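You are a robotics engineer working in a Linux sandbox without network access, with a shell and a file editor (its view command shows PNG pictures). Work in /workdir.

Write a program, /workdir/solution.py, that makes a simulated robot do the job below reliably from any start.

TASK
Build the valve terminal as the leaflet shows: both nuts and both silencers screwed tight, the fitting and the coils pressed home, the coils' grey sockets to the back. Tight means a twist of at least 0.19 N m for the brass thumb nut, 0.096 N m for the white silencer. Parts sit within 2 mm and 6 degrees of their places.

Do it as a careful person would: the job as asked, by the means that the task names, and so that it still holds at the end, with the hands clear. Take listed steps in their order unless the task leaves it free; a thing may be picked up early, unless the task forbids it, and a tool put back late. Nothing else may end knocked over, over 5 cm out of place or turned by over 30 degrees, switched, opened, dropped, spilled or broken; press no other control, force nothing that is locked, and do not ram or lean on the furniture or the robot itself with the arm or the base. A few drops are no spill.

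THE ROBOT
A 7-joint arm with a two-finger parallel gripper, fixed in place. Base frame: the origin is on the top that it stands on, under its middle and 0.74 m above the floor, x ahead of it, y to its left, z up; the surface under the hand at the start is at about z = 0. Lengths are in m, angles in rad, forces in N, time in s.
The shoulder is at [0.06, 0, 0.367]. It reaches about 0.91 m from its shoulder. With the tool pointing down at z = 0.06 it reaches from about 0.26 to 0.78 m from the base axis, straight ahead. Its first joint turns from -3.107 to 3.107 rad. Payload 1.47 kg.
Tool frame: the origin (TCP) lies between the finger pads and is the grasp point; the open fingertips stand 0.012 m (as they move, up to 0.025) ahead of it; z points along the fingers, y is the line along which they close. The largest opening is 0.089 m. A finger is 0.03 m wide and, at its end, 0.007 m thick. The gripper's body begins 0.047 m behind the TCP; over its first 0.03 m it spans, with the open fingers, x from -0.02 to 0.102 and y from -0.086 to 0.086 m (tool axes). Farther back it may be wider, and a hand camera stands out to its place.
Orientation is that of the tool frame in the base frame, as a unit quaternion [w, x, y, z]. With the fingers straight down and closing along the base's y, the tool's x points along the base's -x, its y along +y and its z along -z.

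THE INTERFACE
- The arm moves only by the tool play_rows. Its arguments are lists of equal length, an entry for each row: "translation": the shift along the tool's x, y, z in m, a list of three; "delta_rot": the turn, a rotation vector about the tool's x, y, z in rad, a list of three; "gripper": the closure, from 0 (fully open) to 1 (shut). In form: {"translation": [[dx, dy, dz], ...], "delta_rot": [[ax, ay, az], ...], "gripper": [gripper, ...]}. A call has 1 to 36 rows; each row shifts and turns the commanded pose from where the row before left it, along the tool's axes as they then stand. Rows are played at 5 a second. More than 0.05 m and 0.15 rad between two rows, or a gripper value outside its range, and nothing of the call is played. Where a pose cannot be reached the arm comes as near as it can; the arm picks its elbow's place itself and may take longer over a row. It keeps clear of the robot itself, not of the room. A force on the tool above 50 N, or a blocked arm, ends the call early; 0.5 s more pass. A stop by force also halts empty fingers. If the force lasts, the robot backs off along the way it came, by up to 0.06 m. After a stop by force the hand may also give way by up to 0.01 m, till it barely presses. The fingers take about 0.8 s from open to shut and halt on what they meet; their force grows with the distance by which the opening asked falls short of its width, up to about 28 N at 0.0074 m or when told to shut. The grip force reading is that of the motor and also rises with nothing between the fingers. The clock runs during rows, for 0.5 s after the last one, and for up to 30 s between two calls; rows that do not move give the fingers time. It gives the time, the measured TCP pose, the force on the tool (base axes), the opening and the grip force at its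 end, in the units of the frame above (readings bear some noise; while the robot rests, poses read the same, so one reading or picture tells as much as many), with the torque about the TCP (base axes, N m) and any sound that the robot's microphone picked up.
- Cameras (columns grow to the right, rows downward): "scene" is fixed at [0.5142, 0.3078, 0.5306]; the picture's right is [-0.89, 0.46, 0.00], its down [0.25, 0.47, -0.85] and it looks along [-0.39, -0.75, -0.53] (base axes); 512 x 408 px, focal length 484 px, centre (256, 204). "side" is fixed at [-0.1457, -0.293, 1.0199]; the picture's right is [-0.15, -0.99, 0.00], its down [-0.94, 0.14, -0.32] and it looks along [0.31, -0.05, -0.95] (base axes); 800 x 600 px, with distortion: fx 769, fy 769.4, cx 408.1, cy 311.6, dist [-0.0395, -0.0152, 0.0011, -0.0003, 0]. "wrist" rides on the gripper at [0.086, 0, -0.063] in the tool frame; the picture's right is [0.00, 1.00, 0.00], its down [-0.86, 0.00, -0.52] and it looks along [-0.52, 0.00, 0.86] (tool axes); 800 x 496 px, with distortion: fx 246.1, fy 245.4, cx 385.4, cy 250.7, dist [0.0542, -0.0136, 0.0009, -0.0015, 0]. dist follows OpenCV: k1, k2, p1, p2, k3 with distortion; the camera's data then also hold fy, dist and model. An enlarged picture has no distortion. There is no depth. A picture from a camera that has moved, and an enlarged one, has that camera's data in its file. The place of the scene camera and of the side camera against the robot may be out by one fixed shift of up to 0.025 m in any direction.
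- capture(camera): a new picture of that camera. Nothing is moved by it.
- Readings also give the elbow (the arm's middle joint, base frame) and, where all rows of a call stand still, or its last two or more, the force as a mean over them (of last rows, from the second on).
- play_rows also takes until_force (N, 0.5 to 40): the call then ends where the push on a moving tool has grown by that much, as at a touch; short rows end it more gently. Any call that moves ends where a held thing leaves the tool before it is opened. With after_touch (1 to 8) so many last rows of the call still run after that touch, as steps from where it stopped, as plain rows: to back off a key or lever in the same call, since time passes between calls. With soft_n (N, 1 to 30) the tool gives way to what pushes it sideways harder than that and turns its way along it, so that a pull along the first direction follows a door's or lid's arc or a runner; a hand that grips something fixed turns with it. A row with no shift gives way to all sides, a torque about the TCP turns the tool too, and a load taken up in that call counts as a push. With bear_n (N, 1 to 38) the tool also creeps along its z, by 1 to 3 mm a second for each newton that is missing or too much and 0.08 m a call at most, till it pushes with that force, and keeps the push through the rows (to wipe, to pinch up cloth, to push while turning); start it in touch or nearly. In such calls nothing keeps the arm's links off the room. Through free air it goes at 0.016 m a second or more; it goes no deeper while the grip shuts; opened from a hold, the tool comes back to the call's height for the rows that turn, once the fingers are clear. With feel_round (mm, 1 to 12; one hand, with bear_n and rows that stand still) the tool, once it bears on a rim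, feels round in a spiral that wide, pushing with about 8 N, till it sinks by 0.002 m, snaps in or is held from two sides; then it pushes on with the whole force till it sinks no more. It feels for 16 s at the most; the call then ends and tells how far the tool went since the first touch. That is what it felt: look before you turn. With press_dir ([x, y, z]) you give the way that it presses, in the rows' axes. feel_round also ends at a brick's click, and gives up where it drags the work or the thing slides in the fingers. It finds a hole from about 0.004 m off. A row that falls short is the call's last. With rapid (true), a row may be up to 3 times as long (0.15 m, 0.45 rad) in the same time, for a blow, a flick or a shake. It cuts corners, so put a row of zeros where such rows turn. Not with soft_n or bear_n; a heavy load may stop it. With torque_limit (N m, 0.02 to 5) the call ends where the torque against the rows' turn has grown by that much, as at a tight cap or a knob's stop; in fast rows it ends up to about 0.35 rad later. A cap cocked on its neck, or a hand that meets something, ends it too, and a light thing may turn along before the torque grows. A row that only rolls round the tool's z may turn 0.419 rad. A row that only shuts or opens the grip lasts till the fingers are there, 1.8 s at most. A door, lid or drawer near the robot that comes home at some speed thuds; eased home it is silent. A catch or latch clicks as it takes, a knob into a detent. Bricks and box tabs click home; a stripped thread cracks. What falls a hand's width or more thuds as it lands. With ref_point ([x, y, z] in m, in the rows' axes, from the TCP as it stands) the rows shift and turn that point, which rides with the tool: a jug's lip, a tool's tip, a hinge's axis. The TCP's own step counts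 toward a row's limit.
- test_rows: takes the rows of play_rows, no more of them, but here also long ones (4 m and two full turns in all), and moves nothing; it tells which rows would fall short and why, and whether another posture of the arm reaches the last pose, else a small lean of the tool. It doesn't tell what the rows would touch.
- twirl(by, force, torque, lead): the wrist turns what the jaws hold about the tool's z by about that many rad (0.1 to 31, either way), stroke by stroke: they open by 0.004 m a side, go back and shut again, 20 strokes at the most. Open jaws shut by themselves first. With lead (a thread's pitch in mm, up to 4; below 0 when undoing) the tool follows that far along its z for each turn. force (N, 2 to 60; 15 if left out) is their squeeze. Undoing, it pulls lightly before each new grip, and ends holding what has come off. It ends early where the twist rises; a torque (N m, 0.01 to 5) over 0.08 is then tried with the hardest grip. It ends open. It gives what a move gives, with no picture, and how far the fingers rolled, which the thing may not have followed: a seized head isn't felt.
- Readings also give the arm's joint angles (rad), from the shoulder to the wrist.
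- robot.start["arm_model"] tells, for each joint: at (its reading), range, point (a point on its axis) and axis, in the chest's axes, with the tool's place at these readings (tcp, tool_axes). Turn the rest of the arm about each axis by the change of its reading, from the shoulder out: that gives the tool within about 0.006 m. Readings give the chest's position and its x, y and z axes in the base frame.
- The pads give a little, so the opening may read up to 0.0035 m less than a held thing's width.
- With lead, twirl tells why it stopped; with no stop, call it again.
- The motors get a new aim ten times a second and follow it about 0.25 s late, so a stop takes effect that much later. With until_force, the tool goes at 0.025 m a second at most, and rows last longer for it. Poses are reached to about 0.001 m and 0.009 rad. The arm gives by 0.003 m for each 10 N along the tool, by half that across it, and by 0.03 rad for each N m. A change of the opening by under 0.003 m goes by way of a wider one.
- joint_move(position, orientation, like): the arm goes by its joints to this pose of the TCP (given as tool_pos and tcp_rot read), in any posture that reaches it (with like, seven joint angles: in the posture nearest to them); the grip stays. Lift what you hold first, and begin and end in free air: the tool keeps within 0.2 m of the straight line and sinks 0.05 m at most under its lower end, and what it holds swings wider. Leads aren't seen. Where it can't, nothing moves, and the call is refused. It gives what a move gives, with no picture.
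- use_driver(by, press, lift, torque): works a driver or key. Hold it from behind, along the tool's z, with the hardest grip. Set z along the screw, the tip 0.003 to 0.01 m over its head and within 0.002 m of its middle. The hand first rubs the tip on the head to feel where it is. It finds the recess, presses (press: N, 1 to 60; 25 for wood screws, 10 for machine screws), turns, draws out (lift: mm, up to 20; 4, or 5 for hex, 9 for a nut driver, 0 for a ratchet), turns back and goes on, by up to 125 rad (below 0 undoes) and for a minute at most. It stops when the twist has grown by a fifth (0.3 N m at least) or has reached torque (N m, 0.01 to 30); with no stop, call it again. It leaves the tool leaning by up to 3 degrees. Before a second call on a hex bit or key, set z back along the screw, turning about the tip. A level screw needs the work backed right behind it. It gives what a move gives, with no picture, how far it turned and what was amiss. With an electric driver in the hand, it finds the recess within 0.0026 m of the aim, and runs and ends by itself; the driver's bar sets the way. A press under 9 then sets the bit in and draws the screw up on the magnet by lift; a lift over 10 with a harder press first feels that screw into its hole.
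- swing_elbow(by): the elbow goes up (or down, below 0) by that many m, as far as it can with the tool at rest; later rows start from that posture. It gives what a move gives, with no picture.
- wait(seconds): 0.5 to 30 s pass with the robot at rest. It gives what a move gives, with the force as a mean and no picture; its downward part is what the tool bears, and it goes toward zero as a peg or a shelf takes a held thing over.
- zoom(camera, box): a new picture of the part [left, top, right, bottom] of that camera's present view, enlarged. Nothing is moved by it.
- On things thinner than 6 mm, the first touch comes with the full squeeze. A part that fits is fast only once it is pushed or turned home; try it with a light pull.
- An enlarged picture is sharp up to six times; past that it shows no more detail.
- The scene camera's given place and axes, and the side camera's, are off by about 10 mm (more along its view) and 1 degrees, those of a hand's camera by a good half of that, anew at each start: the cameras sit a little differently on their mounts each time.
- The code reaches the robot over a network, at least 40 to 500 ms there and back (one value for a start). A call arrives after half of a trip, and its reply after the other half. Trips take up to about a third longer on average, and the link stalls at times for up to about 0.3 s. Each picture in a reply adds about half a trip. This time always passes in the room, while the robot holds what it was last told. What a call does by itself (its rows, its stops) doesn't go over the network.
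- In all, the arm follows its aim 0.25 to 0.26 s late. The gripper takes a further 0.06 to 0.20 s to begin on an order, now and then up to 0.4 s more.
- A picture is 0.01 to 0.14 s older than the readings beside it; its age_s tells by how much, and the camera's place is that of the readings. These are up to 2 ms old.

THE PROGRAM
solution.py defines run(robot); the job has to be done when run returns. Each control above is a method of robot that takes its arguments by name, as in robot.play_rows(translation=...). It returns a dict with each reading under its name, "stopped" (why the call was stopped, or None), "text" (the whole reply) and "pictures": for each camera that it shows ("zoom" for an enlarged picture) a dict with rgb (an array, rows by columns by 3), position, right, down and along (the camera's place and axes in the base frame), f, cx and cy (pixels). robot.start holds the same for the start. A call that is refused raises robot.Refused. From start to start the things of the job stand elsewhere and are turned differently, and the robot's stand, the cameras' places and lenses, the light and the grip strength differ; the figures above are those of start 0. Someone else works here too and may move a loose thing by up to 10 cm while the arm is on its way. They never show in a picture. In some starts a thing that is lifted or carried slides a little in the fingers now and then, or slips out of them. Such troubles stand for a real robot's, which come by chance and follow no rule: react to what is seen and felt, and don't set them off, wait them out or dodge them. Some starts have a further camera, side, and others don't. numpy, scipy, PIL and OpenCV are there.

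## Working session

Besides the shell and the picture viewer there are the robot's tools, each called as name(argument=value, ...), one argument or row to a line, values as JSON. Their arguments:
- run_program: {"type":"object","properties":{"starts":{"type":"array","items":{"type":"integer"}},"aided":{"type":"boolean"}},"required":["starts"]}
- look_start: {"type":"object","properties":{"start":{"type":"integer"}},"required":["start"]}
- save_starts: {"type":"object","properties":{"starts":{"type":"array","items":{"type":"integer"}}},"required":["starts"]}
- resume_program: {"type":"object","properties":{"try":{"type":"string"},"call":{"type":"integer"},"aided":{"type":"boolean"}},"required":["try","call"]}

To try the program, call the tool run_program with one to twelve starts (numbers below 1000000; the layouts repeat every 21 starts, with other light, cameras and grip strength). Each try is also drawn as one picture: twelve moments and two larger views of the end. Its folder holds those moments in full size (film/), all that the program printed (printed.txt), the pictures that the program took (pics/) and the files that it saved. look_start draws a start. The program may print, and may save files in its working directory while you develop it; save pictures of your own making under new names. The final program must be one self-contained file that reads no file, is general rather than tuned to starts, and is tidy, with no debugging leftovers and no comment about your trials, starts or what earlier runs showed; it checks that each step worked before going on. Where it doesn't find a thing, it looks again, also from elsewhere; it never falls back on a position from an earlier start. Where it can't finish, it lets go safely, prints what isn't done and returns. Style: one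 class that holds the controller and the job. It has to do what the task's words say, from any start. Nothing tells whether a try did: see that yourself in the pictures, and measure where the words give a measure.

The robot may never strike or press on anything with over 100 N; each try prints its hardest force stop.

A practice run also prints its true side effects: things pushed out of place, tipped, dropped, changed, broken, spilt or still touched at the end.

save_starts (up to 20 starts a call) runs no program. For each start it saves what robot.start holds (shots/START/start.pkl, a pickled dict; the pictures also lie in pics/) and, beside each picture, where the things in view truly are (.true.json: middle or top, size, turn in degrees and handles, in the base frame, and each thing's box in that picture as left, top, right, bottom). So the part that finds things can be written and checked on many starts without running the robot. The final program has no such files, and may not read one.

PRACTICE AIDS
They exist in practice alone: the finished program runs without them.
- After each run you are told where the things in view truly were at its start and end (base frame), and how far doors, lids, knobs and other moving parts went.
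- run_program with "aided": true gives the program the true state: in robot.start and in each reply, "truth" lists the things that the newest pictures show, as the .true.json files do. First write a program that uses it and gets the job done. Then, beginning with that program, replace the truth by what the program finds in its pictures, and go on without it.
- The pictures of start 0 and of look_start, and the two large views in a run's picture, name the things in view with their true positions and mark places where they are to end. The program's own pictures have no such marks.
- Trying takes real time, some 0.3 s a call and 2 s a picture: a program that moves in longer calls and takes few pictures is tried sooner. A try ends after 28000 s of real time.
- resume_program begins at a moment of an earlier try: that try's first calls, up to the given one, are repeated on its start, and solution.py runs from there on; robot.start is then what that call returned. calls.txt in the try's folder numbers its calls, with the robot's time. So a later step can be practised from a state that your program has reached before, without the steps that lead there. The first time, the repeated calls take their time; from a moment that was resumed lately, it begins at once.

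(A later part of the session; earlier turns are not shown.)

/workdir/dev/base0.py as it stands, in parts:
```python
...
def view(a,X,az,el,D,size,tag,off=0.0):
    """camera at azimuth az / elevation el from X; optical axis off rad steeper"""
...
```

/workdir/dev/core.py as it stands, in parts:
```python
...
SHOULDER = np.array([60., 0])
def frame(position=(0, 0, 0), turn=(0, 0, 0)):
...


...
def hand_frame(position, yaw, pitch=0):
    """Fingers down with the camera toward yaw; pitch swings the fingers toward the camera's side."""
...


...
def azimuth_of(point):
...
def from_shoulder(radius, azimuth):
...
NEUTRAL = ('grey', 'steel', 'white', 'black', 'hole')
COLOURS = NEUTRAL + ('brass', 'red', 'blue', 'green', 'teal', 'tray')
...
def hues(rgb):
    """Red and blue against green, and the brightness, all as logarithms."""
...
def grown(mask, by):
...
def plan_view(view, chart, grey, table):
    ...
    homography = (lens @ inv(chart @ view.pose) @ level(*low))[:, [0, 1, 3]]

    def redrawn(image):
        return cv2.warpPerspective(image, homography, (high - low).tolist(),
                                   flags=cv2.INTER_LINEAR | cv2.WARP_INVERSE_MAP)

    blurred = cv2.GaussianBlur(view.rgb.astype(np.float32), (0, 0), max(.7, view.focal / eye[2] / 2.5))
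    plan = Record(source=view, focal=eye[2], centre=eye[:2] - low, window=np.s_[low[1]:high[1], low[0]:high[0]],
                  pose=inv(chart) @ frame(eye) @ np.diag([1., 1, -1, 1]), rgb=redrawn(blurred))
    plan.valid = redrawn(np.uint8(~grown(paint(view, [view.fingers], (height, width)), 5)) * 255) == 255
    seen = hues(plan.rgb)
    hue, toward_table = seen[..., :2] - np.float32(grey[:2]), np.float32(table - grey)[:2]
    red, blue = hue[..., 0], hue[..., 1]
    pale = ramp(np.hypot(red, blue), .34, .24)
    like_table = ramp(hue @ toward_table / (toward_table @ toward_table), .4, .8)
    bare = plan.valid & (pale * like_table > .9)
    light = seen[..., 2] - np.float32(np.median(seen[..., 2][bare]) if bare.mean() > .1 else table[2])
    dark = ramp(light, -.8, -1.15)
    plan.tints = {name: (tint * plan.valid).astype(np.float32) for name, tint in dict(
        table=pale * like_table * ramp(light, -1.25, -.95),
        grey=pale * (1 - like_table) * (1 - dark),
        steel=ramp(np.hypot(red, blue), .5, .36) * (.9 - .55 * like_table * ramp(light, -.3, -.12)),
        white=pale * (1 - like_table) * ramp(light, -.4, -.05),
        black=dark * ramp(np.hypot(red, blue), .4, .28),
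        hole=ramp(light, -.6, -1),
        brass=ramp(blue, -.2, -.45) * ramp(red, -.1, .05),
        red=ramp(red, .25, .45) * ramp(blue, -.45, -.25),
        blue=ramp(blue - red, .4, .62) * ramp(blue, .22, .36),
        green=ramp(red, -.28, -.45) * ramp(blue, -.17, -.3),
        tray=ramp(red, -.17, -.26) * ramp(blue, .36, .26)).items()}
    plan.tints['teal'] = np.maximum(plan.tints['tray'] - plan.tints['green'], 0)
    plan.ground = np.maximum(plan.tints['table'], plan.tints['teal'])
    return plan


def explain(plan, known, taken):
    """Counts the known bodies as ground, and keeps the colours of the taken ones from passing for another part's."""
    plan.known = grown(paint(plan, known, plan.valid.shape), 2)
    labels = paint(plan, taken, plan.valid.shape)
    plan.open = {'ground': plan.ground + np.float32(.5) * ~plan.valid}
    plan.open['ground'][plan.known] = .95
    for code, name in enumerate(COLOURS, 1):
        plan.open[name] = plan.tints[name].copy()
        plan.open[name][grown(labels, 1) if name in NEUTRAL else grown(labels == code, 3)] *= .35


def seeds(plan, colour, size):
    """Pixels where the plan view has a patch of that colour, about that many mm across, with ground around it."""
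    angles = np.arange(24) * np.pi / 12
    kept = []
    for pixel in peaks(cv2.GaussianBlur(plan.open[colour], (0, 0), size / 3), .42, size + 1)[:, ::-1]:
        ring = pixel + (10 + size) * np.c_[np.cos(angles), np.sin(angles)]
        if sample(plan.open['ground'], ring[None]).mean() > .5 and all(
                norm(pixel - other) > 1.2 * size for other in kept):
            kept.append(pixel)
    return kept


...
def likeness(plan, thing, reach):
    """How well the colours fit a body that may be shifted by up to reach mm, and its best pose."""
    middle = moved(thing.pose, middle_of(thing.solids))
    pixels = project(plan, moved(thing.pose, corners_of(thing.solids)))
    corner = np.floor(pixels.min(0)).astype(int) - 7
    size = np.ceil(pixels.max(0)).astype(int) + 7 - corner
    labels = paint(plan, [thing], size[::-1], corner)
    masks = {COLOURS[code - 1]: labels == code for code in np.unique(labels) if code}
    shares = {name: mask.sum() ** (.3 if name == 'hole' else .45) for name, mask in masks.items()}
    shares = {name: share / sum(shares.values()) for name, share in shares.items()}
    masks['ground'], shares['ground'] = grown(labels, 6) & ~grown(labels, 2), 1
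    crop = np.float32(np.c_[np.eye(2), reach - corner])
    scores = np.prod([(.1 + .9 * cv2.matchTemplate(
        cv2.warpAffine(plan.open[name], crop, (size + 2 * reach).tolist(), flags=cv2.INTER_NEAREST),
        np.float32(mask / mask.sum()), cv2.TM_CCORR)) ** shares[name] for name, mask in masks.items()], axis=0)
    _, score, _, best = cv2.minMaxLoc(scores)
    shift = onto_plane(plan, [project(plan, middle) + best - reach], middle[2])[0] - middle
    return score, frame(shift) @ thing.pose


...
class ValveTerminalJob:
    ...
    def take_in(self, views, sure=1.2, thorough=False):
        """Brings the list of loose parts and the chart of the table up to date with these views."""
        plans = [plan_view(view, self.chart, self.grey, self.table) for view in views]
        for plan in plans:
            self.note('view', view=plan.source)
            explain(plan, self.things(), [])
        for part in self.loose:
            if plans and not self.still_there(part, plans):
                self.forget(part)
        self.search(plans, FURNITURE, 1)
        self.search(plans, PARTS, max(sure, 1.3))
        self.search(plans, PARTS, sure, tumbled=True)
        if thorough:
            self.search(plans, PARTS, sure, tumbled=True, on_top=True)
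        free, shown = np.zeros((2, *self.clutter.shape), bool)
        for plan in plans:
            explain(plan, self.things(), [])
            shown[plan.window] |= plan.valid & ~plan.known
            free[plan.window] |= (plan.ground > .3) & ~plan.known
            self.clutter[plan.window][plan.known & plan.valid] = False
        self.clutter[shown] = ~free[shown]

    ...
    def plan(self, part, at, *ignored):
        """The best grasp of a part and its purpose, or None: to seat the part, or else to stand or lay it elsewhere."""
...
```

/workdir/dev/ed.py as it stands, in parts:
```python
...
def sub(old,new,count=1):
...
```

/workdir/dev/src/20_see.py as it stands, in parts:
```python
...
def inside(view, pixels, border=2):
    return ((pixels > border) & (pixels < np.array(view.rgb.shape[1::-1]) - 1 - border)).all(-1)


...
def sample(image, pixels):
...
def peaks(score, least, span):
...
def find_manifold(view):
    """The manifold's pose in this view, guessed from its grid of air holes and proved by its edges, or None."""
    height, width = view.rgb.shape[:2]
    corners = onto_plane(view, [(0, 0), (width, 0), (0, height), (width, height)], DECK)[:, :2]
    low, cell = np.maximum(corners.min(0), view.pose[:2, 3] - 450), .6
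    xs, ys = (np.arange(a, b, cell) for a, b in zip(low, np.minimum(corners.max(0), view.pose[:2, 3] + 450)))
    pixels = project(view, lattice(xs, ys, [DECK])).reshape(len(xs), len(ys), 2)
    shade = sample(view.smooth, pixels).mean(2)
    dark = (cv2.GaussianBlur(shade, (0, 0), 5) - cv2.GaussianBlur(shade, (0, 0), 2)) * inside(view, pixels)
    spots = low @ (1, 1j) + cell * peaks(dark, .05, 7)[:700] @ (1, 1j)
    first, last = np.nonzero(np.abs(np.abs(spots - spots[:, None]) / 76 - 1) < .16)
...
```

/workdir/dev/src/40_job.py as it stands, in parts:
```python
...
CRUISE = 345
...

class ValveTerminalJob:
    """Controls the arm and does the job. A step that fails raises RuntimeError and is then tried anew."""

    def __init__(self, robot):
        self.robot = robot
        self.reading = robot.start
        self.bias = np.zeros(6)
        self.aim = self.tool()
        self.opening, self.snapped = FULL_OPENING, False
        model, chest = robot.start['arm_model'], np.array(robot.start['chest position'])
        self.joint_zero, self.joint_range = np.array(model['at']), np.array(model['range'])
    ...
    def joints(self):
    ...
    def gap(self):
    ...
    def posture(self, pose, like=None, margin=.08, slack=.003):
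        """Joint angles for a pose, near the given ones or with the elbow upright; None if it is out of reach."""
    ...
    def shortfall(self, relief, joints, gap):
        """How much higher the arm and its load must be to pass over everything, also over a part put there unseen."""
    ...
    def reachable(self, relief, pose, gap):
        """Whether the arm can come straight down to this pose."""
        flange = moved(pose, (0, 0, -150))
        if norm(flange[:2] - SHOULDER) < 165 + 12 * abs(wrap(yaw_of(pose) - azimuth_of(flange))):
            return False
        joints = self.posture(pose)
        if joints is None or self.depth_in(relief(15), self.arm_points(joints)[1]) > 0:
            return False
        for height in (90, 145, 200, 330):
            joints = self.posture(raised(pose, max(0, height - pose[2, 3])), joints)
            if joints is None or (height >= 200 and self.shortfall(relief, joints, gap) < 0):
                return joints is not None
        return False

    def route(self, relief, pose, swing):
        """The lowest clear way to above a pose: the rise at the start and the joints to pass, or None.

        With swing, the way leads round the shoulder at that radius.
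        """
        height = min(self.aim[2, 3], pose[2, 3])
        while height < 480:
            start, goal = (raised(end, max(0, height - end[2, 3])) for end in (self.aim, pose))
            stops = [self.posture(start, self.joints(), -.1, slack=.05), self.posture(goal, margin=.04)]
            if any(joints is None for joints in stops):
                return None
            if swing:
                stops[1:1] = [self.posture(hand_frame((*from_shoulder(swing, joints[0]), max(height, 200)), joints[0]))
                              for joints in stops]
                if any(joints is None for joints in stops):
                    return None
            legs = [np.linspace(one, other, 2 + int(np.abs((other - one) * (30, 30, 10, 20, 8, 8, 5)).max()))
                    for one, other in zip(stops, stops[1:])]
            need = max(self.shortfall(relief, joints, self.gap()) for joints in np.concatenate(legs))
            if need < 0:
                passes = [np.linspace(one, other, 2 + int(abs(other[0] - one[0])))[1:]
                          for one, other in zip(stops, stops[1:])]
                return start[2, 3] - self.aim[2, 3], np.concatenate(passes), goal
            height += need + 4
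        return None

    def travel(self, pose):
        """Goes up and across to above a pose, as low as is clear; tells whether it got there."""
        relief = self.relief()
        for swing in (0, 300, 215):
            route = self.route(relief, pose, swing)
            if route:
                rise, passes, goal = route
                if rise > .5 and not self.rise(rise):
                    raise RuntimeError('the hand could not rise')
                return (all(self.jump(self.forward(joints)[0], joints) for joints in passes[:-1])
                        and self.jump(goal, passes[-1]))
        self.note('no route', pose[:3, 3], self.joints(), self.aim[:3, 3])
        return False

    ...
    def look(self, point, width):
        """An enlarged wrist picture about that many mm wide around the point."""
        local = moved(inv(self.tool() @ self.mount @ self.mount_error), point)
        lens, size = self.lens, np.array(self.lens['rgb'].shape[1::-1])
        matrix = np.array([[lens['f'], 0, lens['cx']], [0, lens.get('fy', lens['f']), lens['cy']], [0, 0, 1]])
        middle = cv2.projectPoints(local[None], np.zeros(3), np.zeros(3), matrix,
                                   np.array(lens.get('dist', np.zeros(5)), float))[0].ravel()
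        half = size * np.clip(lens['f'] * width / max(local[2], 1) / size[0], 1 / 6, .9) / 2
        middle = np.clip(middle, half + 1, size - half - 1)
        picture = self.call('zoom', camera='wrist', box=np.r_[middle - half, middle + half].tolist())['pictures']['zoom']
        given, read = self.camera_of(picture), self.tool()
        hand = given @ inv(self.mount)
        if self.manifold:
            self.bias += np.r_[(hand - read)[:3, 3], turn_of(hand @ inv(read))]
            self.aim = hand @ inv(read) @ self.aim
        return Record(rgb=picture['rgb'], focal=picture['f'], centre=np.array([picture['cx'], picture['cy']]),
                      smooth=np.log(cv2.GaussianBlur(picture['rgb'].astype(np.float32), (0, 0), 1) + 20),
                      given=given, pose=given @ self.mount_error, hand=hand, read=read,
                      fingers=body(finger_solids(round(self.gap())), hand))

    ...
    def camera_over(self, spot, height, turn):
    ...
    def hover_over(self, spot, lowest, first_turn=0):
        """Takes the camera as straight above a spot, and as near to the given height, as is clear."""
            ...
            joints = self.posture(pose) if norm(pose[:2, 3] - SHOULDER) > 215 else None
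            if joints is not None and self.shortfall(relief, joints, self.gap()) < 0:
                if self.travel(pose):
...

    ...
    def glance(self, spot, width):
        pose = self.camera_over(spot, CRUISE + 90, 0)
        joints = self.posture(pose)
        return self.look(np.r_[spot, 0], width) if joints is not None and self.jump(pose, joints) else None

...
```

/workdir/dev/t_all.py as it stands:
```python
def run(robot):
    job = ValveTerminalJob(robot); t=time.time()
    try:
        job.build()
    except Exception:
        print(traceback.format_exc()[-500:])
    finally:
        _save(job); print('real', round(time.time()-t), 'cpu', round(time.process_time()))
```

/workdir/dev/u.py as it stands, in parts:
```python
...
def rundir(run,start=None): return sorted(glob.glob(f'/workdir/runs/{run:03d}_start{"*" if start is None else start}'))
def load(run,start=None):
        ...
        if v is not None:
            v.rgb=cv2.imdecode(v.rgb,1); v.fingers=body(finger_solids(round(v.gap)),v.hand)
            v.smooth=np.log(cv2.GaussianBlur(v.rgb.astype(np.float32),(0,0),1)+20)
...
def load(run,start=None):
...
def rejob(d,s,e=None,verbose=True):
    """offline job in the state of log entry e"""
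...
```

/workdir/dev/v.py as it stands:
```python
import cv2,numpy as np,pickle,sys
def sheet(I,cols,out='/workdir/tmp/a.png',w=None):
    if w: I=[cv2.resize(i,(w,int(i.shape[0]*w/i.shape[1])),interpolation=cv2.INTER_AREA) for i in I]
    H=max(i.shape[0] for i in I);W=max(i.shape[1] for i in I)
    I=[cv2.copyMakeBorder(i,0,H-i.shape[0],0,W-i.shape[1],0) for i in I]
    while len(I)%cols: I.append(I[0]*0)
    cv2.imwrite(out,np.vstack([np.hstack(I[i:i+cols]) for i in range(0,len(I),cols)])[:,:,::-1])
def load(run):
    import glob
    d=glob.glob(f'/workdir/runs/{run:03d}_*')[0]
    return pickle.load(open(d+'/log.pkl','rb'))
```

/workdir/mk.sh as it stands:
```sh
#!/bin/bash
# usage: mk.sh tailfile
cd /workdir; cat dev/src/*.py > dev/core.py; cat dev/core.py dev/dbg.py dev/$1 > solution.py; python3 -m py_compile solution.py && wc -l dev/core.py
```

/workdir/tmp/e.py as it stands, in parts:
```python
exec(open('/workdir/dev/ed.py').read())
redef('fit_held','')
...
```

```bash
cd /workdir; ls runs | tail -12; cat dev/t_post.py; cat runs/020_start11/printed.txt | head -60; grep -E "refused|no route|TROUBLE" runs/019_start1[146]/trace.txt | cut -c1-260 | head -40
```

```text
017_start2
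017_start7
018_start1
018_start2
018_start7
019_start11
019_start14
019_start16
019_start2
019_start5
019_start7
020_start11
def run(robot):
    job = ValveTerminalJob(robot)
    job.rise(max(0, 385 - job.aim[2, 3]))
    for q1 in (-.2, -.5, -.8, -1.1, -1.4, -1.7, -2.0, .6):
        out = ''
        for q2 in (-.15, -.3, -.45, -.6, -.75, -.9, -1.05, -1.2):
            q = np.array([q1, q2, 0, 2.3 - .45 * q2, 0, 1.0, 0]); pose, pts, _ = job.forward(q)
            ok = job.jump(pose, q)
            out += f" {q2}:{'ok' if ok else 'NO'}"
            if not ok:
                out += f' elbow {pts[3].round()} tcp {pose[:3,3].round()}'; break
        print(q1, out)
    print(job.joint_points, job.joint_axes, job.joint_zero)
-0.2  -0.15:ok -0.3:ok -0.45:ok -0.6:ok -0.75:ok -0.9:ok -1.05:ok -1.2:ok
-0.5  -0.15:ok -0.3:ok -0.45:ok -0.6:ok -0.75:ok -0.9:ok -1.05:ok -1.2:ok
-0.8  -0.15:ok -0.3:ok -0.45:ok -0.6:ok -0.75:ok -0.9:ok -1.05:ok -1.2:NO elbow [-117.  182.  522.] tcp [ 254. -200.  396.]
-1.1  -0.15:ok -0.3:ok -0.45:ok -0.6:ok -0.75:NO elbow [-13. 144. 617.] tcp [ 207. -289.  364.]
-1.4  -0.15:ok -0.3:ok -0.45:ok -0.6:ok -0.75:NO elbow [ 32. 159. 617.] tcp [ 115. -319.  364.]
-1.7  -0.15:ok -0.3:ok -0.45:ok -0.6:ok -0.75:ok -0.9:ok -1.05:ok -1.2:ok
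-2.0  -0.15:ok -0.3:ok -0.45:ok -0.6:ok -0.75:ok -0.9:ok -1.05:ok -1.2:ok
0.6  -0.15:ok -0.3:ok -0.45:ok -0.6:ok -0.75:ok -0.9:ok -1.05:ok -1.2:ok
[[  59.9    0.   367. ]
 [  59.9    0.   367. ]
 [  51.8  -40.   657.2]
 [  37.8  -90.1  649.9]
 [ -52.2 -409.4  534.7]
 [ -52.2 -409.4  534.7]
 [ -73.  -482.5  437.7]] [[ 0.    0.    1.  ]
 [ 0.98 -0.2   0.  ]
 [-0.03 -0.14  0.99]
 [ 0.96 -0.27 -0.01]
 [-0.23 -0.82 -0.53]
 [ 0.96 -0.27  0.  ]
 [ 0.    0.   -1.  ]] [-1.77  0.14 -0.07  1.99  0.01  1.01  1.29]
runs/019_start11/trace.txt:[10] refused [ 214.44 -239.73  351.82] [-1.   -0.93 -0.    2.76  0.    1.05 -0.  ] it found no way there; nothing moved
runs/019_start11/trace.txt:[15] refused [ 213.02 -237.72  351.82] [-1.   -0.94 -0.    2.76  0.    1.05 -0.  ] it found no way there; nothing moved
runs/019_start11/trace.txt:[19] refused [ 118.74 -347.06  351.82] [-1.4  -0.63 -0.    2.61  0.    0.91 -0.  ] it found no way there; nothing moved
runs/019_start11/trace.txt:[25] refused [ 211.5  -213.75  351.82] [-0.95 -1.04 -0.    2.8   0.    1.12 -0.01] it found no way there; nothing moved
runs/019_start11/trace.txt:[30] refused [ 213.1  -238.71  351.82] [-1.   -0.93 -0.    2.76  0.    1.05 -0.  ] it found no way there; nothing moved
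runs/019_start11/trace.txt:[35] refused [ 103.45 -258.37  351.82] [-1.4  -1.04 -0.    2.8   0.    1.12 -0.01] it found no way there; nothing moved
runs/019_start14/trace.txt:[548] no route [324.72 286.46  41.6 ]
runs/019_start14/trace.txt:[548] TROUBLE the plate could not be reached that way
runs/019_start14/trace.txt:[548] no route [279.15 237.2  116.81]
runs/019_start14/trace.txt:[548] no route [354.12 226.14 116.81]
runs/019_start14/trace.txt:[548] no route [262.3  311.08 116.81]
runs/019_start14/trace.txt:[548] no route [391.82 285.3  116.81]
runs/019_start14/trace.txt:[548] TROUBLE the plate could not be viewed
runs/019_start14/trace.txt:[548] no route [279.15 237.2  116.81]
runs/019_start14/trace.txt:[548] no route [354.12 226.14 116.81]
runs/019_start14/trace.txt:[548] no route [262.3  311.08 116.81]
runs/019_start14/trace.txt:[548] no route [391.82 285.3  116.81]
runs/019_start14/trace.txt:[548] TROUBLE the plate could not be viewed
runs/019_start14/trace.txt:[548] no route [279.15 237.2  116.81]
runs/019_start14/trace.txt:[548] no route [354.12 226.14 116.81]
runs/019_start14/trace.txt:[548] no route [262.3  311.08 116.81]
runs/019_start14/trace.txt:[548] no route [391.82 285.3  116.81]
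runs/019_start14/trace.txt:[548] TROUBLE the plate could not be viewed
runs/019_start14/trace.txt:[548] no route [279.15 237.2  116.81]
runs/019_start14/trace.txt:[548] no route [354.12 226.14 116.81]
runs/019_start14/trace.txt:[548] no route [262.3  311.08 116.81]
runs/019_start14/trace.txt:[548] no route [391.82 285.3  116.81]
runs/019_start14/trace.txt:[548] TROUBLE the plate could not be viewed
runs/019_start14/trace.txt:[548] no route [279.15 237.2  116.81]
runs/019_start14/trace.txt:[548] no route [354.12 226.14 116.81]
runs/019_start14/trace.txt:[548] no route [262.3  311.08 116.81]
runs/019_start14/trace.txt:[548] no route [391.82 285.3  116.81]
runs/019_start14/trace.txt:[548] TROUBLE the plate could not be viewed
runs/019_start16/trace.txt:[11] refused [ 164.87 -235.52  351.76] [-1.15 -1.06 -0.    2.81  0.    1.13 -0.01] it found no way there; nothing moved
runs/019_start16/trace.txt:[26] refused [ 165.73 -232.48  351.76] [-1.15 -1.07 -0.    2.82  0.    1.14 -0.01] it found no way there; nothing moved
runs/019_start16/trace.txt:[33] refused [ 211.97 -214.58  351.76] [-0.96 -1.03 -0.    2.8   0.    1.11 -0.01] it found no way there; nothing moved
runs/019_start16/trace.txt:[37] refused [ 166.16 -237.98  351.76] [-1.15 -1.05 -0.    2.81  0.    1.12 -0.01] it found no way there; nothing moved
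runs/019_start16/trace.txt:[41] refused [ 103.51 -259.32  351.76] [-1.41 -1.03 -0.    2.8   0.    1.11 -0.01] it found no way there; nothing moved
```

View /workdir/start0/pics/000_scene.png

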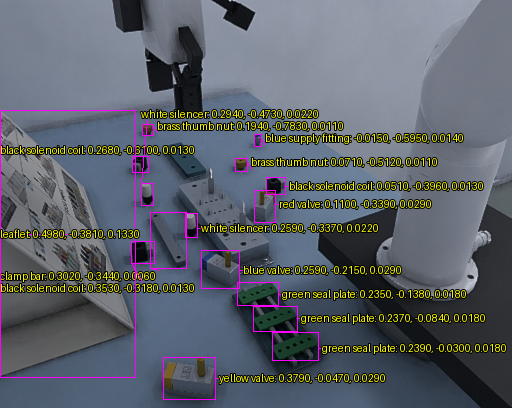

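```bash
cd /workdir; cat > tmp/k.py <<'E'
exec(open('/workdir/dev/u.py').read())
class R: pass
r=R(); r.start=pickle.load(open('/workdir/shots/11/start.pkl','rb')); j=ValveTerminalJob(r)
print(j.joint_range)
for pitch in (0,.26,-.4,-.8):
    print('pitch',pitch)
    for z in (30,90,150,200,250,300,350,400):
        row=''
        for rr in (120,160,200,230,260,300,340,380,420):
            q=j.posture(hand_frame((*from_shoulder(rr,-1.1),z),-1.1,pitch))
            row+=' %6s'%('--' if q is None else '%.2f'%q[1])
        print(z,row)
E
python3 tmp/k.py; cat tmp/p.py | head -30; python3 - <<'E'
import pickle
for s in (0,11,16,5):
    d=pickle.load(open(f'/workdir/shots/{s}/start.pkl','rb')); print(s,d['joint angles'],d['elbow'],d['tool_pos'], list(d['pictures']))
E
```

```text
[[-3.05  3.05]
 [-2.02  2.06]
 [-3.05  3.05]
 [-0.05  3.16]
 [-3.05  3.05]
 [-1.66  3.11]
 [-3.05  3.05]]
pitch 0
30      --     --     --   0.33   0.34   0.37   0.42   0.47   0.53
90      --     --     --  -0.09  -0.01   0.08   0.17   0.25   0.33
150      --     --     --  -0.48  -0.34  -0.19  -0.06   0.05   0.16
200      --     --     --  -0.70  -0.54  -0.36  -0.22  -0.08   0.04
250      --     --  -1.01  -0.83  -0.67  -0.49  -0.33  -0.19  -0.06
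300   -1.51  -1.27  -1.04  -0.89  -0.74  -0.57  -0.41  -0.27  -0.13
350   -1.41  -1.22  -1.04  -0.90  -0.77  -0.61  -0.46  -0.32  -0.18
400   -1.32  -1.16  -1.00  -0.88  -0.77  -0.62  -0.47  -0.34  -0.20
pitch 0.26
30      --     --     --     --   0.53   0.50   0.50   0.52   0.55
90      --     --     --     --     --   0.12   0.18   0.25   0.31
150      --     --     --     --     --  -0.27  -0.13  -0.02   0.09
200      --     --     --     --     --  -0.54  -0.35  -0.20  -0.07
250      --     --     --     --  -0.96  -0.72  -0.52  -0.35  -0.21
300      --     --  -1.43  -1.23  -1.04  -0.81  -0.62  -0.45  -0.30
350   -1.78  -1.58  -1.36  -1.20  -1.05  -0.86  -0.68  -0.52  -0.37
400   -1.62  -1.46  -1.29  -1.16  -1.03  -0.86  -0.70  -0.54  -0.40
pitch -0.4
30    0.25   0.28   0.32   0.36   0.40   0.46   0.53   0.61   0.69
90      --  -0.07   0.04   0.11   0.18   0.26   0.35   0.44   0.54
150      --  -0.37  -0.22  -0.12  -0.03   0.09   0.19   0.30   0.41
200   -0.78  -0.56  -0.39  -0.27  -0.17  -0.04   0.08   0.20   0.31
250   -0.89  -0.68  -0.50  -0.38  -0.27  -0.14  -0.01   0.12   0.24
300   -0.93  -0.74  -0.57  -0.45  -0.34  -0.20  -0.07   0.06   0.19
350   -0.93  -0.76  -0.61  -0.49  -0.38  -0.25  -0.11   0.02   0.16
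400   -0.91  -0.76  -0.61  -0.50  -0.40  -0.26  -0.13   0.01   0.15
pitch -0.8
30    0.48   0.52   0.57   0.61   0.66   0.73   0.80   0.89   1.00
90    0.21   0.29   0.36   0.42   0.48   0.56   0.65   0.75   0.86
150   -0.04   0.07   0.17   0.24   0.31   0.41   0.52   0.62   0.74
200   -0.22  -0.09   0.03   0.11   0.20   0.31   0.42   0.54   0.66
250   -0.36  -0.22  -0.09   0.01   0.10   0.22   0.34   0.46   0.60
300   -0.46  -0.31  -0.17  -0.07   0.02   0.15   0.28   0.41   0.55
350   -0.52  -0.37  -0.23  -0.13  -0.03   0.10   0.23   0.37   0.53
400   -0.54  -0.40  -0.26  -0.16  -0.06   0.07   0.21   0.36   0.54
exec(open('/workdir/dev/u.py').read())
class R: pass
for s in map(int,sys.argv[1:]):
    w=pickle.load(open(f'/workdir/tmp/w{s}.pkl','rb')); r=R(); r.start=pickle.load(open(f'/workdir/shots/{s}/start.pkl','rb'))
    j=ValveTerminalJob(r); N=[]; j.note=lambda *w,**k:N.append(w)
    j.manifold=body(MANIFOLD+MANIFOLD_TRIM,w['M']); j.chart=level(*CHART_ORIGIN)@inv(w['M']); j.clutter=w['clutter']
    j.loose=[Record(name=n,solids=KINDS[n].solids,pose=p) for n,p in w['loose']]
    for name,at in LEAFLET:
        c=[p for p in j.loose if p.name==name]
        if c:
            part=min(c,key=j.distance_from_manifold); t=time.time(); g=j.plan(part,at); t1=time.time()-t
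            out=''
            if g:
                j.forget(part); j.aim=g.hand; j.held=Record(name=name,solids=part.solids,grip=gripped(part,g.hand,g.hold),hold=g.hold,purpose=g.purpose); j.reading=dict(j.reading,finger_gap=g.hold.width/1e3); j.reading['joint angles']=j.posture(g.hand)
                if g.purpose=="seat": seat,room=j.seating(j.relief(),name,at,j.held.grip,g.hold.width); goal=j.manifold.pose@seat@inv(j.held.grip); out=f'seat room {room}'
                else: goal=j.free_spot(); out=f'spot {moved(inv(w["M"]),goal[:3,3]).round()}'
                t=time.time(); rel=j.relief(); rt=next(((sw,x) for sw in (0,300,215) for x in [j.route(rel,raised(goal,15),sw)] if x),None)
                out+=f' route {rt and (rt[0],round(rt[1][0]),len(rt[1][1]))} {time.time()-t:.1f}s'; j.held=None
            print(s,name,round(norm(part.pose[:2,3]-SHOULDER)),g and [round(float(x),1) if not isinstance(x,str) else x for x in N[-1][2:]],f'{t1:.1f}s',out)
        j.mounted.append(Record(name=name,solids=KINDS[name].solids,pose=j.manifold.pose@level(*at,KINDS[name].seated)))
0 [-0.855, -0.435, 0.08, 2.525, 0.04, 1.049, 2.34] [0.0123, 0.0594, 0.6535] [0.3016, -0.2336, 0.3046] ['scene', 'wrist', 'side']
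11 [-1.77, 0.14, -0.072, 1.988, 0.012, 1.014, 1.293] [0.0398, -0.0893, 0.6483] [-0.0728, -0.4824, 0.288] ['scene', 'wrist', 'side']
16 [-1.897, 0.202, -0.08, 1.862, 0.017, 1.077, 1.157] [0.0222, -0.1037, 0.6455] [-0.1444, -0.4831, 0.3027] ['scene', 'wrist', 'side']
5 [0.552, -0.127, 0.012, 2.122, 0.0, 1.147, -2.578] [0.0704, 0.0081, 0.6652] [0.4277, 0.2326, 0.347] ['scene', 'wrist', 'side']
```

```bash
cd /workdir
python3 - <<'E'
exec(open('/workdir/dev/ed.py').read())
sub('''

class ValveTerminalJob:''','''

def cramped(joints):
    """Whether the upper arm leans back toward the robot's own mast, where it has no room."""
    return -1.68 < joints[0] < -.7 and joints[1] < -.55


class ValveTerminalJob:''')
sub('''            if joints is None or (height >= 200 and self.shortfall(relief, joints, gap) < 0):
                return joints is not None
''','''            if joints is None or (height != 200 and cramped(joints)):
                return False
            if height >= 200 and self.shortfall(relief, joints, gap) < 0:
                return True
''')
sub('''            need = max(self.shortfall(relief, joints, self.gap()) for joints in np.concatenate(legs))
''','''            if any(map(cramped, np.concatenate(legs[cramped(stops[0]):] + [stops[-1:]]))):
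                return None
            need = max(self.shortfall(relief, joints, self.gap()) for joints in np.concatenate(legs))
''')
sub("for swing in (0, 300, 215):","for swing in (0, 330, 280, 215):")
sub("if joints is not None and self.shortfall(relief, joints, self.gap()) < 0:","if joints is not None and not cramped(joints) and self.shortfall(relief, joints, self.gap()) < 0:")
sub('''        pose = self.camera_over(spot, CRUISE + 90, 0)
''','''        pose = self.camera_over(from_shoulder(max(norm(spot - SHOULDER), 455), azimuth_of(spot)), CRUISE + 90, 0)
''')
E
./mk.sh t_all.py; sed -i 's/(0,300,215)/(0,330,280,215)/' tmp/p.py; timeout 500 python3 tmp/p.py 11 16
```

```text
1569 dev/core.pyTraceback (most recent call last):
  File "/workdir/tmp/p.py", line 17, in <module>
    t=time.time(); rel=j.relief(); rt=next(((sw,x) for sw in (0,330,280,215) for x in [j.route(rel,raised(goal,15),sw)] if x),None)
                                      ~~~~^^^^^^^^^^^^^^^^^^^^^^^^^^^^^^^^^^^^^^^^^^^^^^^^^^^^^^^^^^^^^^^^^^^^^^^^^^^^^^^^^^^^^^^^^
  File "/workdir/tmp/p.py", line 17, in <genexpr>
    t=time.time(); rel=j.relief(); rt=next(((sw,x) for sw in (0,330,280,215) for x in [j.route(rel,raised(goal,15),sw)] if x),None)
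                                                                                       ~~~~~~~^^^^^^^^^^^^^^^^^^^^^^^^
  File "<string>", line 901, in route
TypeError: slice indices must be integers or None or have an __index__ method
```

```bash
cd /workdir; python3 - <<'E'
exec(open('/workdir/dev/ed.py').read())
sub('''            if any(map(cramped, np.concatenate(legs[cramped(stops[0]):] + [stops[-1:]]))):
                return None
''','''            if any(cramped(joints) for leg in legs for joints in (leg[-1:] if cramped(leg[0]) else leg)):
                return None
''')
E
./mk.sh t_all.py; timeout 550 python3 tmp/p.py 11 16
```

```text
1569 dev/core.py
11 fitting 525 [0.0, 'seat', 'pitch', 0.0, 'roll', 0.0, 'side', 0.0, 'room', 7.0, 'width', 15.0] 1.3s seat room 7 route (0, 96, 1) 0.2s
11 silencer 439 [0.1, 'seat', 'pitch', 0.0, 'roll', 0.0, 'side', 0.0, 'room', 7.0, 'width', 19.7] 0.8s seat room 7 route (0, 93, 1) 0.2s
11 silencer 600 [20.5, 'lay', 'pitch', 0.0, 'roll', 0.0, 'side', 0.0, 'room', 7.0, 'width', 19.7] 1.2s spot [ 69. 120.  31.] route (0, 79, 1) 0.1s
11 plate 295 [0.4, 'seat', 'pitch', 0.0, 'roll', 0.0, 'side', 0.0, 'room', 7.0, 'width', 58.0] 0.2s seat room 7 route (0, 88, 1) 0.2s
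11 plate 271 [0.5, 'seat', 'pitch', 0.0, 'roll', 0.0, 'side', 0.0, 'room', 7.0, 'width', 58.0] 0.2s seat room 7 route (0, 87, 1) 0.2s
11 plate 256 [0.6, 'seat', 'pitch', 0.0, 'roll', 0.0, 'side', 0.0, 'room', 7.0, 'width', 58.0] 0.2s seat room 7 route (0, 87, 2) 0.3s
11 blue valve 165 [4.8, 'seat', 'pitch', -25.0, 'roll', 0.0, 'side', -6.0, 'room', 7.0, 'width', 58.0] 0.2s seat room 7 route (0, 119, 1) 0.1s
11 red valve 199 [14.1, 'stand', 'pitch', -33.0, 'roll', 0.0, 'side', 0.0, 'room', 7.0, 'width', 23.0] 0.8s spot [  97. -254.   38.] route (0, 78, 1) 0.1s
11 yellow valve 138 [2.3, 'seat', 'pitch', -25.0, 'roll', 0.0, 'side', 0.0, 'room', 7.0, 'width', 58.0] 0.2s seat room 7 route (0, 108, 1) 0.2s
11 bar 332 [1.0, 'seat', 'pitch', 0.0, 'roll', 0.0, 'side', 0.0, 'room', 7.0, 'width', 16.0] 0.3s seat room 4.5 route (0, 108, 1) 0.1s
11 nut 343 [0.0, 'seat', 'pitch', 0.0, 'roll', 0.0, 'side', 0.0, 'room', 7.0, 'width', 24.7] 0.4s seat room 7 route (0, 103, 1) 0.1s
11 nut 575 [0.1, 'seat', 'pitch', 0.0, 'roll', 0.0, 'side', 0.0, 'room', 7.0, 'width', 24.7] 0.4s seat room 7 route (0, 103, 1) 0.2s
11 coil 556 [2.8, 'seat', 'pitch', 0.0, 'roll', 0.0, 'side', -6.0, 'room', 7.0, 'width', 22.6] 0.7s seat room 7 route (0, 116, 1) 0.2s
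11 coil 632 [0.8, 'seat', 'pitch', 0.0, 'roll', 0.0, 'side', 0.0, 'room', 7.0, 'width', 22.6] 0.2s seat room 4.5 route (0, 111, 1) 0.2s
11 coil 514 [2.9, 'seat', 'pitch', 0.0, 'roll', 0.0, 'side', 6.0, 'room', 7.0, 'width', 22.6] 0.7s seat room 4.5 route (0, 116, 1) 0.2s
16 fitting 425 [0.0, 'seat', 'pitch', 0.0, 'roll', 0.0, 'side', 0.0, 'room', 7.0, 'width', 15.0] 0.7s seat room 7 route (0, 86, 1) 0.2s
16 silencer 577 [0.0, 'seat', 'pitch', 0.0, 'roll', 0.0, 'side', 0.0, 'room', 7.0, 'width', 19.7] 0.4s seat room 7 route (0, 92, 1) 0.3s
16 silencer 531 [0.0, 'seat', 'pitch', 0.0, 'roll', 0.0, 'side', 0.0, 'room', 7.0, 'width', 19.7] 0.6s seat room 7 route (0, 78, 1) 0.1s
16 plate 149 [19.6, 'stand', 'pitch', -25.0, 'roll', 0.0, 'side', 11.0, 'room', 4.5, 'width', 23.0] 0.7s spot [ 50. 125.  30.] route (0, 69, 1) 0.1s
16 plate 142 [10.2, 'seat', 'pitch', -33.0, 'roll', 0.0, 'side', 11.0, 'room', 4.5, 'width', 23.0] 0.4s seat room 7 route (0, 87, 1) 0.3s
16 plate 154 [20.3, 'stand', 'pitch', -33.0, 'roll', 0.0, 'side', 11.0, 'room', 4.5, 'width', 23.0] 0.6s spot [ 52. 127.  30.] route (0, 163, 2) 0.2s
16 blue valve 319 [0.2, 'seat', 'pitch', 0.0, 'roll', 0.0, 'side', 0.0, 'room', 7.0, 'width', 58.0] 0.2s seat room 7 route (0, 103, 2) 0.2s
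16 red valve 286 [0.4, 'seat', 'pitch', 0.0, 'roll', 0.0, 'side', 0.0, 'room', 7.0, 'width', 58.0] 0.1s seat room 7 route (0, 83, 1) 0.1s
16 yellow valve 392 [0.2, 'seat', 'pitch', 0.0, 'roll', 0.0, 'side', 0.0, 'room', 7.0, 'width', 58.0] 0.2s seat room 7 route (0, 103, 1) 0.1s
16 bar 368 [2.6, 'seat', 'pitch', 0.0, 'roll', 0.0, 'side', 0.0, 'room', 4.5, 'width', 16.0] 0.3s seat room 4.5 route (0, 111, 1) 0.2s
16 nut 506 [0.0, 'seat', 'pitch', 0.0, 'roll', 0.0, 'side', 0.0, 'room', 7.0, 'width', 24.7] 0.6s seat room 7 route (0, 108, 1) 0.3s
16 nut 329 [0.0, 'seat', 'pitch', 0.0, 'roll', 0.0, 'side', 0.0, 'room', 7.0, 'width', 24.7] 0.8s seat room 7 route (0, 111, 1) 0.2s
16 coil 547 [2.7, 'seat', 'pitch', 0.0, 'roll', 0.0, 'side', 6.0, 'room', 7.0, 'width', 22.6] 1.2s seat room 7 route (0, 116, 1) 0.2s
16 coil 691 [0.5, 'seat', 'pitch', 0.0, 'roll', 0.0, 'side', 0.0, 'room', 7.0, 'width', 22.6] 0.2s seat room 4.5 route (0, 111, 1) 0.2s
16 coil 701 [2.8, 'seat', 'pitch', 0.0, 'roll', 0.0, 'side', 6.0, 'room', 7.0, 'width', 22.6] 0.8s seat room 4.5 route (0, 116, 1) 0.2s
```

run_program(
  starts=[11,16,14,12,17,19,3,4,0,6],
)

```text
start 11: the simulator could not run this start; take another

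start 16: the simulator could not run this start; take another

start 14: the program did not end by itself; ended at 55 s after 32 calls; force stops 0; side effects: none; picture: runs/021_start14/film.png
truly, at the start (base frame, m): green seal plate middle [0.325, 0.286, 0.018], turned -68.0 degrees; blue valve middle [0.268, 0.039, 0.029], turned 5.0 degrees; green seal plate middle [0.346, 0.236, 0.018], turned -68.0 degrees; red valve middle [0.225, 0.138, 0.029], turned -82.0 degrees; green seal plate middle [0.366, 0.186, 0.018], turned -68.0 degrees; yellow valve middle [0.419, -0.195, 0.029], turned 99.0 degrees; clamp bar middle [0.295, -0.091, 0.006], turned 121.0 degrees; black solenoid coil middle [0.654, -0.146, 0.013], turned -17.0 degrees; black solenoid coil middle [0.64, -0.213, 0.013], turned -147.0 degrees; black solenoid coil middle [0.448, -0.266, 0.013], turned -169.0 degrees; brass thumb nut middle [0.588, -0.018, 0.011], turned 123.0 degrees; brass thumb nut middle [0.484, 0.081, 0.011], turned -49.0 degrees; white silencer middle [0.682, -0.191, 0.022], turned -109.0 degrees; white silencer middle [0.512, -0.201, 0.015], turned 56.0 degrees; blue supply fitting middle [0.768, -0.296, 0.014], turned 90.0 degrees; seal rest middle [0.346, 0.236, 0.008], turned -68.0 degrees
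truly, at the end (base frame, m): green seal plate middle [0.325, 0.286, 0.018], turned -68.0 degrees; blue valve middle [0.268, 0.039, 0.029], turned 5.0 degrees; green seal plate middle [0.346, 0.236, 0.018], turned -68.0 degrees; red valve middle [0.225, 0.138, 0.029], turned -82.0 degrees; green seal plate middle [0.366, 0.186, 0.018], turned -68.0 degrees; yellow valve middle [0.419, -0.195, 0.029], turned 99.0 degrees; clamp bar middle [0.295, -0.091, 0.006], turned 121.0 degrees; black solenoid coil middle [0.654, -0.146, 0.013], turned -17.0 degrees; black solenoid coil middle [0.64, -0.213, 0.013], turned -147.0 degrees; black solenoid coil middle [0.448, -0.266, 0.013], turned -169.0 degrees; brass thumb nut middle [0.588, -0.018, 0.011], turned 123.0 degrees; brass thumb nut middle [0.484, 0.081, 0.011], turned -49.0 degrees; white silencer middle [0.682, -0.191, 0.022], turned -109.0 degrees; white silencer middle [0.512, -0.201, 0.015], turned 56.0 degrees; blue supply fitting middle [0.768, -0.296, 0.014], turned 90.0 degrees; fitting holder middle [0.578, -0.267, 0.007], turned -45.0 degrees

start 12: the simulator could not run this start; take another

start 17: the simulator could not run this start; take another

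start 19: the simulator could not run this start; take another

start 3: the simulator could not run this start; take another

start 4: the simulator could not run this start; take another

start 0: the simulator could not run this start; take another

start 6: the simulator could not run this start; take another
```

```bash
cd /workdir; ls runs | tail -4; ls -la runs/021_start14; cat runs/021_start14/printed.txt | tail; tail -5 runs/021_start14/calls.txt; tail -5 runs/021_start14/full.txt; free -m; df -h /workdir | tail -1; du -sh runs; nproc; ps aux --sort=-rss | head -5 | cut -c1-150
```

```text
021_start19
021_start3
021_start4
021_start6
total 1148
drwxr-xr-x  4 agent agent    4096 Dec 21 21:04 .
drwxr-xr-x 49 agent agent    4096 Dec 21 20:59 ..
-rw-r--r--  1 agent agent     567 Jan  1  1970 calls.txt
drwxr-xr-x  2 agent agent    4096 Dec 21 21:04 film
-rw-r--r--  1 agent agent 1055601 Jan  1  1970 film.png
-rw-r--r--  1 agent agent    4146 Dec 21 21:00 full.txt
drwxr-xr-x  2 agent agent    4096 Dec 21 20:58 pics
-rw-r--r--  1 agent agent       0 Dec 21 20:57 printed.txt
-rw-r--r--  1 agent agent   83434 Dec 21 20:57 solution.py
-rw-r--r--  1 agent agent     453 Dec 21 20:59 trace.txt
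28 49.2 s zoom
29 51.6 s joint_move
30 51.9 s zoom
31 54.4 s joint_move
32 54.7 s zoom
[54] guess bar (0, 0, 0) [ 81.78 278.58  -0.  ] 0.583 0.196
[54] guess bar (0, 0, 0) [ 82.26 277.8    0.01] 0.579 0.272
[54] guess yellow valve (0, 0, 0) [ 419.28 -193.41   -0.04] 0.636 0.788
[54] guess nut (0, 0, 0) [587.97 -15.97   0.  ] 0.839 0.868
[54] guess fitting (0, 0, 0) [284.87  17.43   0.  ] 0.488 0.421
               total        used        free      shared  buff/cache   available
Mem:            3991         324        3717          13         146        3666
Swap:              0           0           0
/dev/vda        252G  2.5G   79G   3% /
968M	runs
2
USER       PID %CPU %MEM    VSZ   RSS TTY      STAT START   TIME COMMAND
root         1  0.5  0.3  69084 14492 ?        S<Ll 17:08   1:23 /process_api --firecracker-init --addr 0.0.0.0:2024 --max-ws-buffer-size 32768 --bloc
agent    13814  0.0  0.1   7112  4228 ?        R    21:11   0:00 ps aux --sort=-rss
agent    13816  0.0  0.0   7696  3312 ?        S    21:11   0:00 cut -c1-150
```

```bash
cd /workdir
python3 - <<'E'
exec(open('/workdir/dev/ed.py').read())
sub('''                  pose=inv(chart) @ frame(eye) @ np.diag([1., 1, -1, 1]), rgb=redrawn(blurred))
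''','''                  pose=inv(chart) @ frame(eye) @ np.diag([1., 1, -1, 1]), size=high - low)
''')
sub("    seen = hues(plan.rgb)\n","    seen = hues(redrawn(blurred))\n")
sub("plan.tints = {name: (tint * plan.valid).astype(np.float32) for name, tint in dict(","plan.tints = {name: np.uint8(255 * tint) * plan.valid for name, tint in dict(")
sub("plan.tints['teal'] = np.maximum(plan.tints['tray'] - plan.tints['green'], 0)","plan.tints['teal'] = cv2.subtract(plan.tints['tray'], plan.tints['green'])")
sub('''    plan.open = {'ground': plan.ground + np.float32(.5) * ~plan.valid}
    plan.open['ground'][plan.known] = .95
    for code, name in enumerate(COLOURS, 1):
        plan.open[name] = plan.tints[name].copy()
        plan.open[name][grown(labels, 1) if name in NEUTRAL else grown(labels == code, 3)] *= .35
''','''    plan.open = {'ground': plan.ground + np.uint8(128) * ~plan.valid}
    plan.open['ground'][plan.known] = 242
    for code, name in enumerate(COLOURS, 1):
        plan.open[name] = plan.tints[name].copy()
        plan.open[name][grown(labels, 1) if name in NEUTRAL else grown(labels == code, 3)] //= 3
''')
sub('''    for pixel in peaks(cv2.GaussianBlur(plan.open[colour], (0, 0), size / 3), .42, size + 1)[:, ::-1]:
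''','''    for pixel in peaks(cv2.GaussianBlur(np.float32(plan.open[colour]), (0, 0), size / 3), 107, size + 1)[:, ::-1]:
''')
sub("if sample(plan.open['ground'], ring[None]).mean() > .5 and all(","if sample(plan.open['ground'], ring[None]).mean() > 128 and all(")
sub('''        cv2.warpAffine(plan.open[name], crop, (size + 2 * reach).tolist(), flags=cv2.INTER_NEAREST),
        np.float32(mask / mask.sum()), cv2.TM_CCORR))''','''        np.float32(cv2.warpAffine(plan.open[name], crop, (size + 2 * reach).tolist(), flags=cv2.INTER_NEAREST)),
        np.float32(mask / mask.sum() / 255), cv2.TM_CCORR))''')
sub("free[plan.window] |= (plan.ground > .3) & ~plan.known","free[plan.window] |= (plan.ground > 76) & ~plan.known")
sub("(pixels < np.array(view.rgb.shape[1::-1]) - 1 - border)","(pixels < view.size - 1 - border)")
sub('''        return Record(rgb=picture['rgb'], focal=picture['f'], centre=np.array([picture['cx'], picture['cy']]),
''','''        return Record(rgb=picture['rgb'], size=np.array(picture['rgb'].shape[1::-1]),
                      focal=picture['f'], centre=np.array([picture['cx'], picture['cy']]),
''')
sub("height, width = view.rgb.shape[:2]","width, height = view.size",2)
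E
sed -i 's/v.rgb=cv2.imdecode(v.rgb,1); /v.rgb=cv2.imdecode(v.rgb,1); v.size=np.array(v.rgb.shape[1::-1]); /' dev/u.py
cat > tmp/m.py <<'E'
exec(open('/workdir/dev/u.py').read())
import resource
d=pickle.load(open(rundir(19,7)[0]+'/log.pkl','rb')); d['log']=[e for e in d['log'] if e['tag'][0]=='view'][:8]
pickle.dump(d,open('/workdir/tmp/log.pkl','wb')); d=load('/workdir/tmp'); j=rejob(d,7,d['log'][0],verbose=False); j.clutter[:]=True
print(resource.getrusage(0).ru_maxrss/1e3); t=time.time()
j.take_in([e['view'] for e in d['log']],sure=1.4); print(time.time()-t,resource.getrusage(0).ru_maxrss/1e3); print([(w[1],round(w[2],2)) for w in j.N if w[0]=='found'])
E
python3 tmp/m.py; grep found runs/019_start7/trace.txt | head -18 | cut -c1-40 | tr '\n' ' '
```

```text
159.888
46.63874959945679 253.332
[('holder', np.float64(1.6)), ('rest', np.float64(1.27)), ('bar', np.float64(1.77)), ('yellow valve', np.float64(1.76)), ('red valve', np.float64(1.65)), ('fitting', np.float64(1.56)), ('coil', np.float64(1.49)), ('silencer', np.float64(1.49)), ('silencer', np.float64(1.48)), ('coil', np.float64(1.47)), ('nut', np.float64(1.45)), ('coil', np.float64(1.43)), ('plate', np.float64(1.41)), ('blue valve', np.float64(1.41))]
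[46] refused [ 216.21 -153.93  321.93] [ [62] found holder 1.588 [ 614.59 -300.43 [62] found rest 1.272 [333.86 141.34  -0 [62] found bar 1.776 [581.66 -39.03   0. [62] found yellow valve 1.772 [248.92  1 [62] found red valve 1.663 [340.49 284.0 [62] found coil 1.532 [ 695.04 -452.15   [62] found blue valve 1.499 [ 387.76 -12 [62] found silencer 1.497 [ 725.45 -133. [62] found coil 1.487 [ 772.19 -364.61   [62] found silencer 1.482 [ 342.87 -187. [62] found nut 1.48 [485.77 -65.4    0.0 [62] found fitting 1.462 [ 769.53 -263.7 [62] found plate 1.442 [371.64 102.73  1 [62] found coil 1.439 [ 639.05 -162.2    [62] found plate 1.424 [296.16 179.83  1 [62] found plate 1.422 [334.51 141.55  1 [96] found nut 1.651 [ 409.3  -275.95    
```

```bash
cd /workdir; rm -rf runs/021_*/pics; ./mk.sh t_all.py
```

```text
1570 dev/core.py
```

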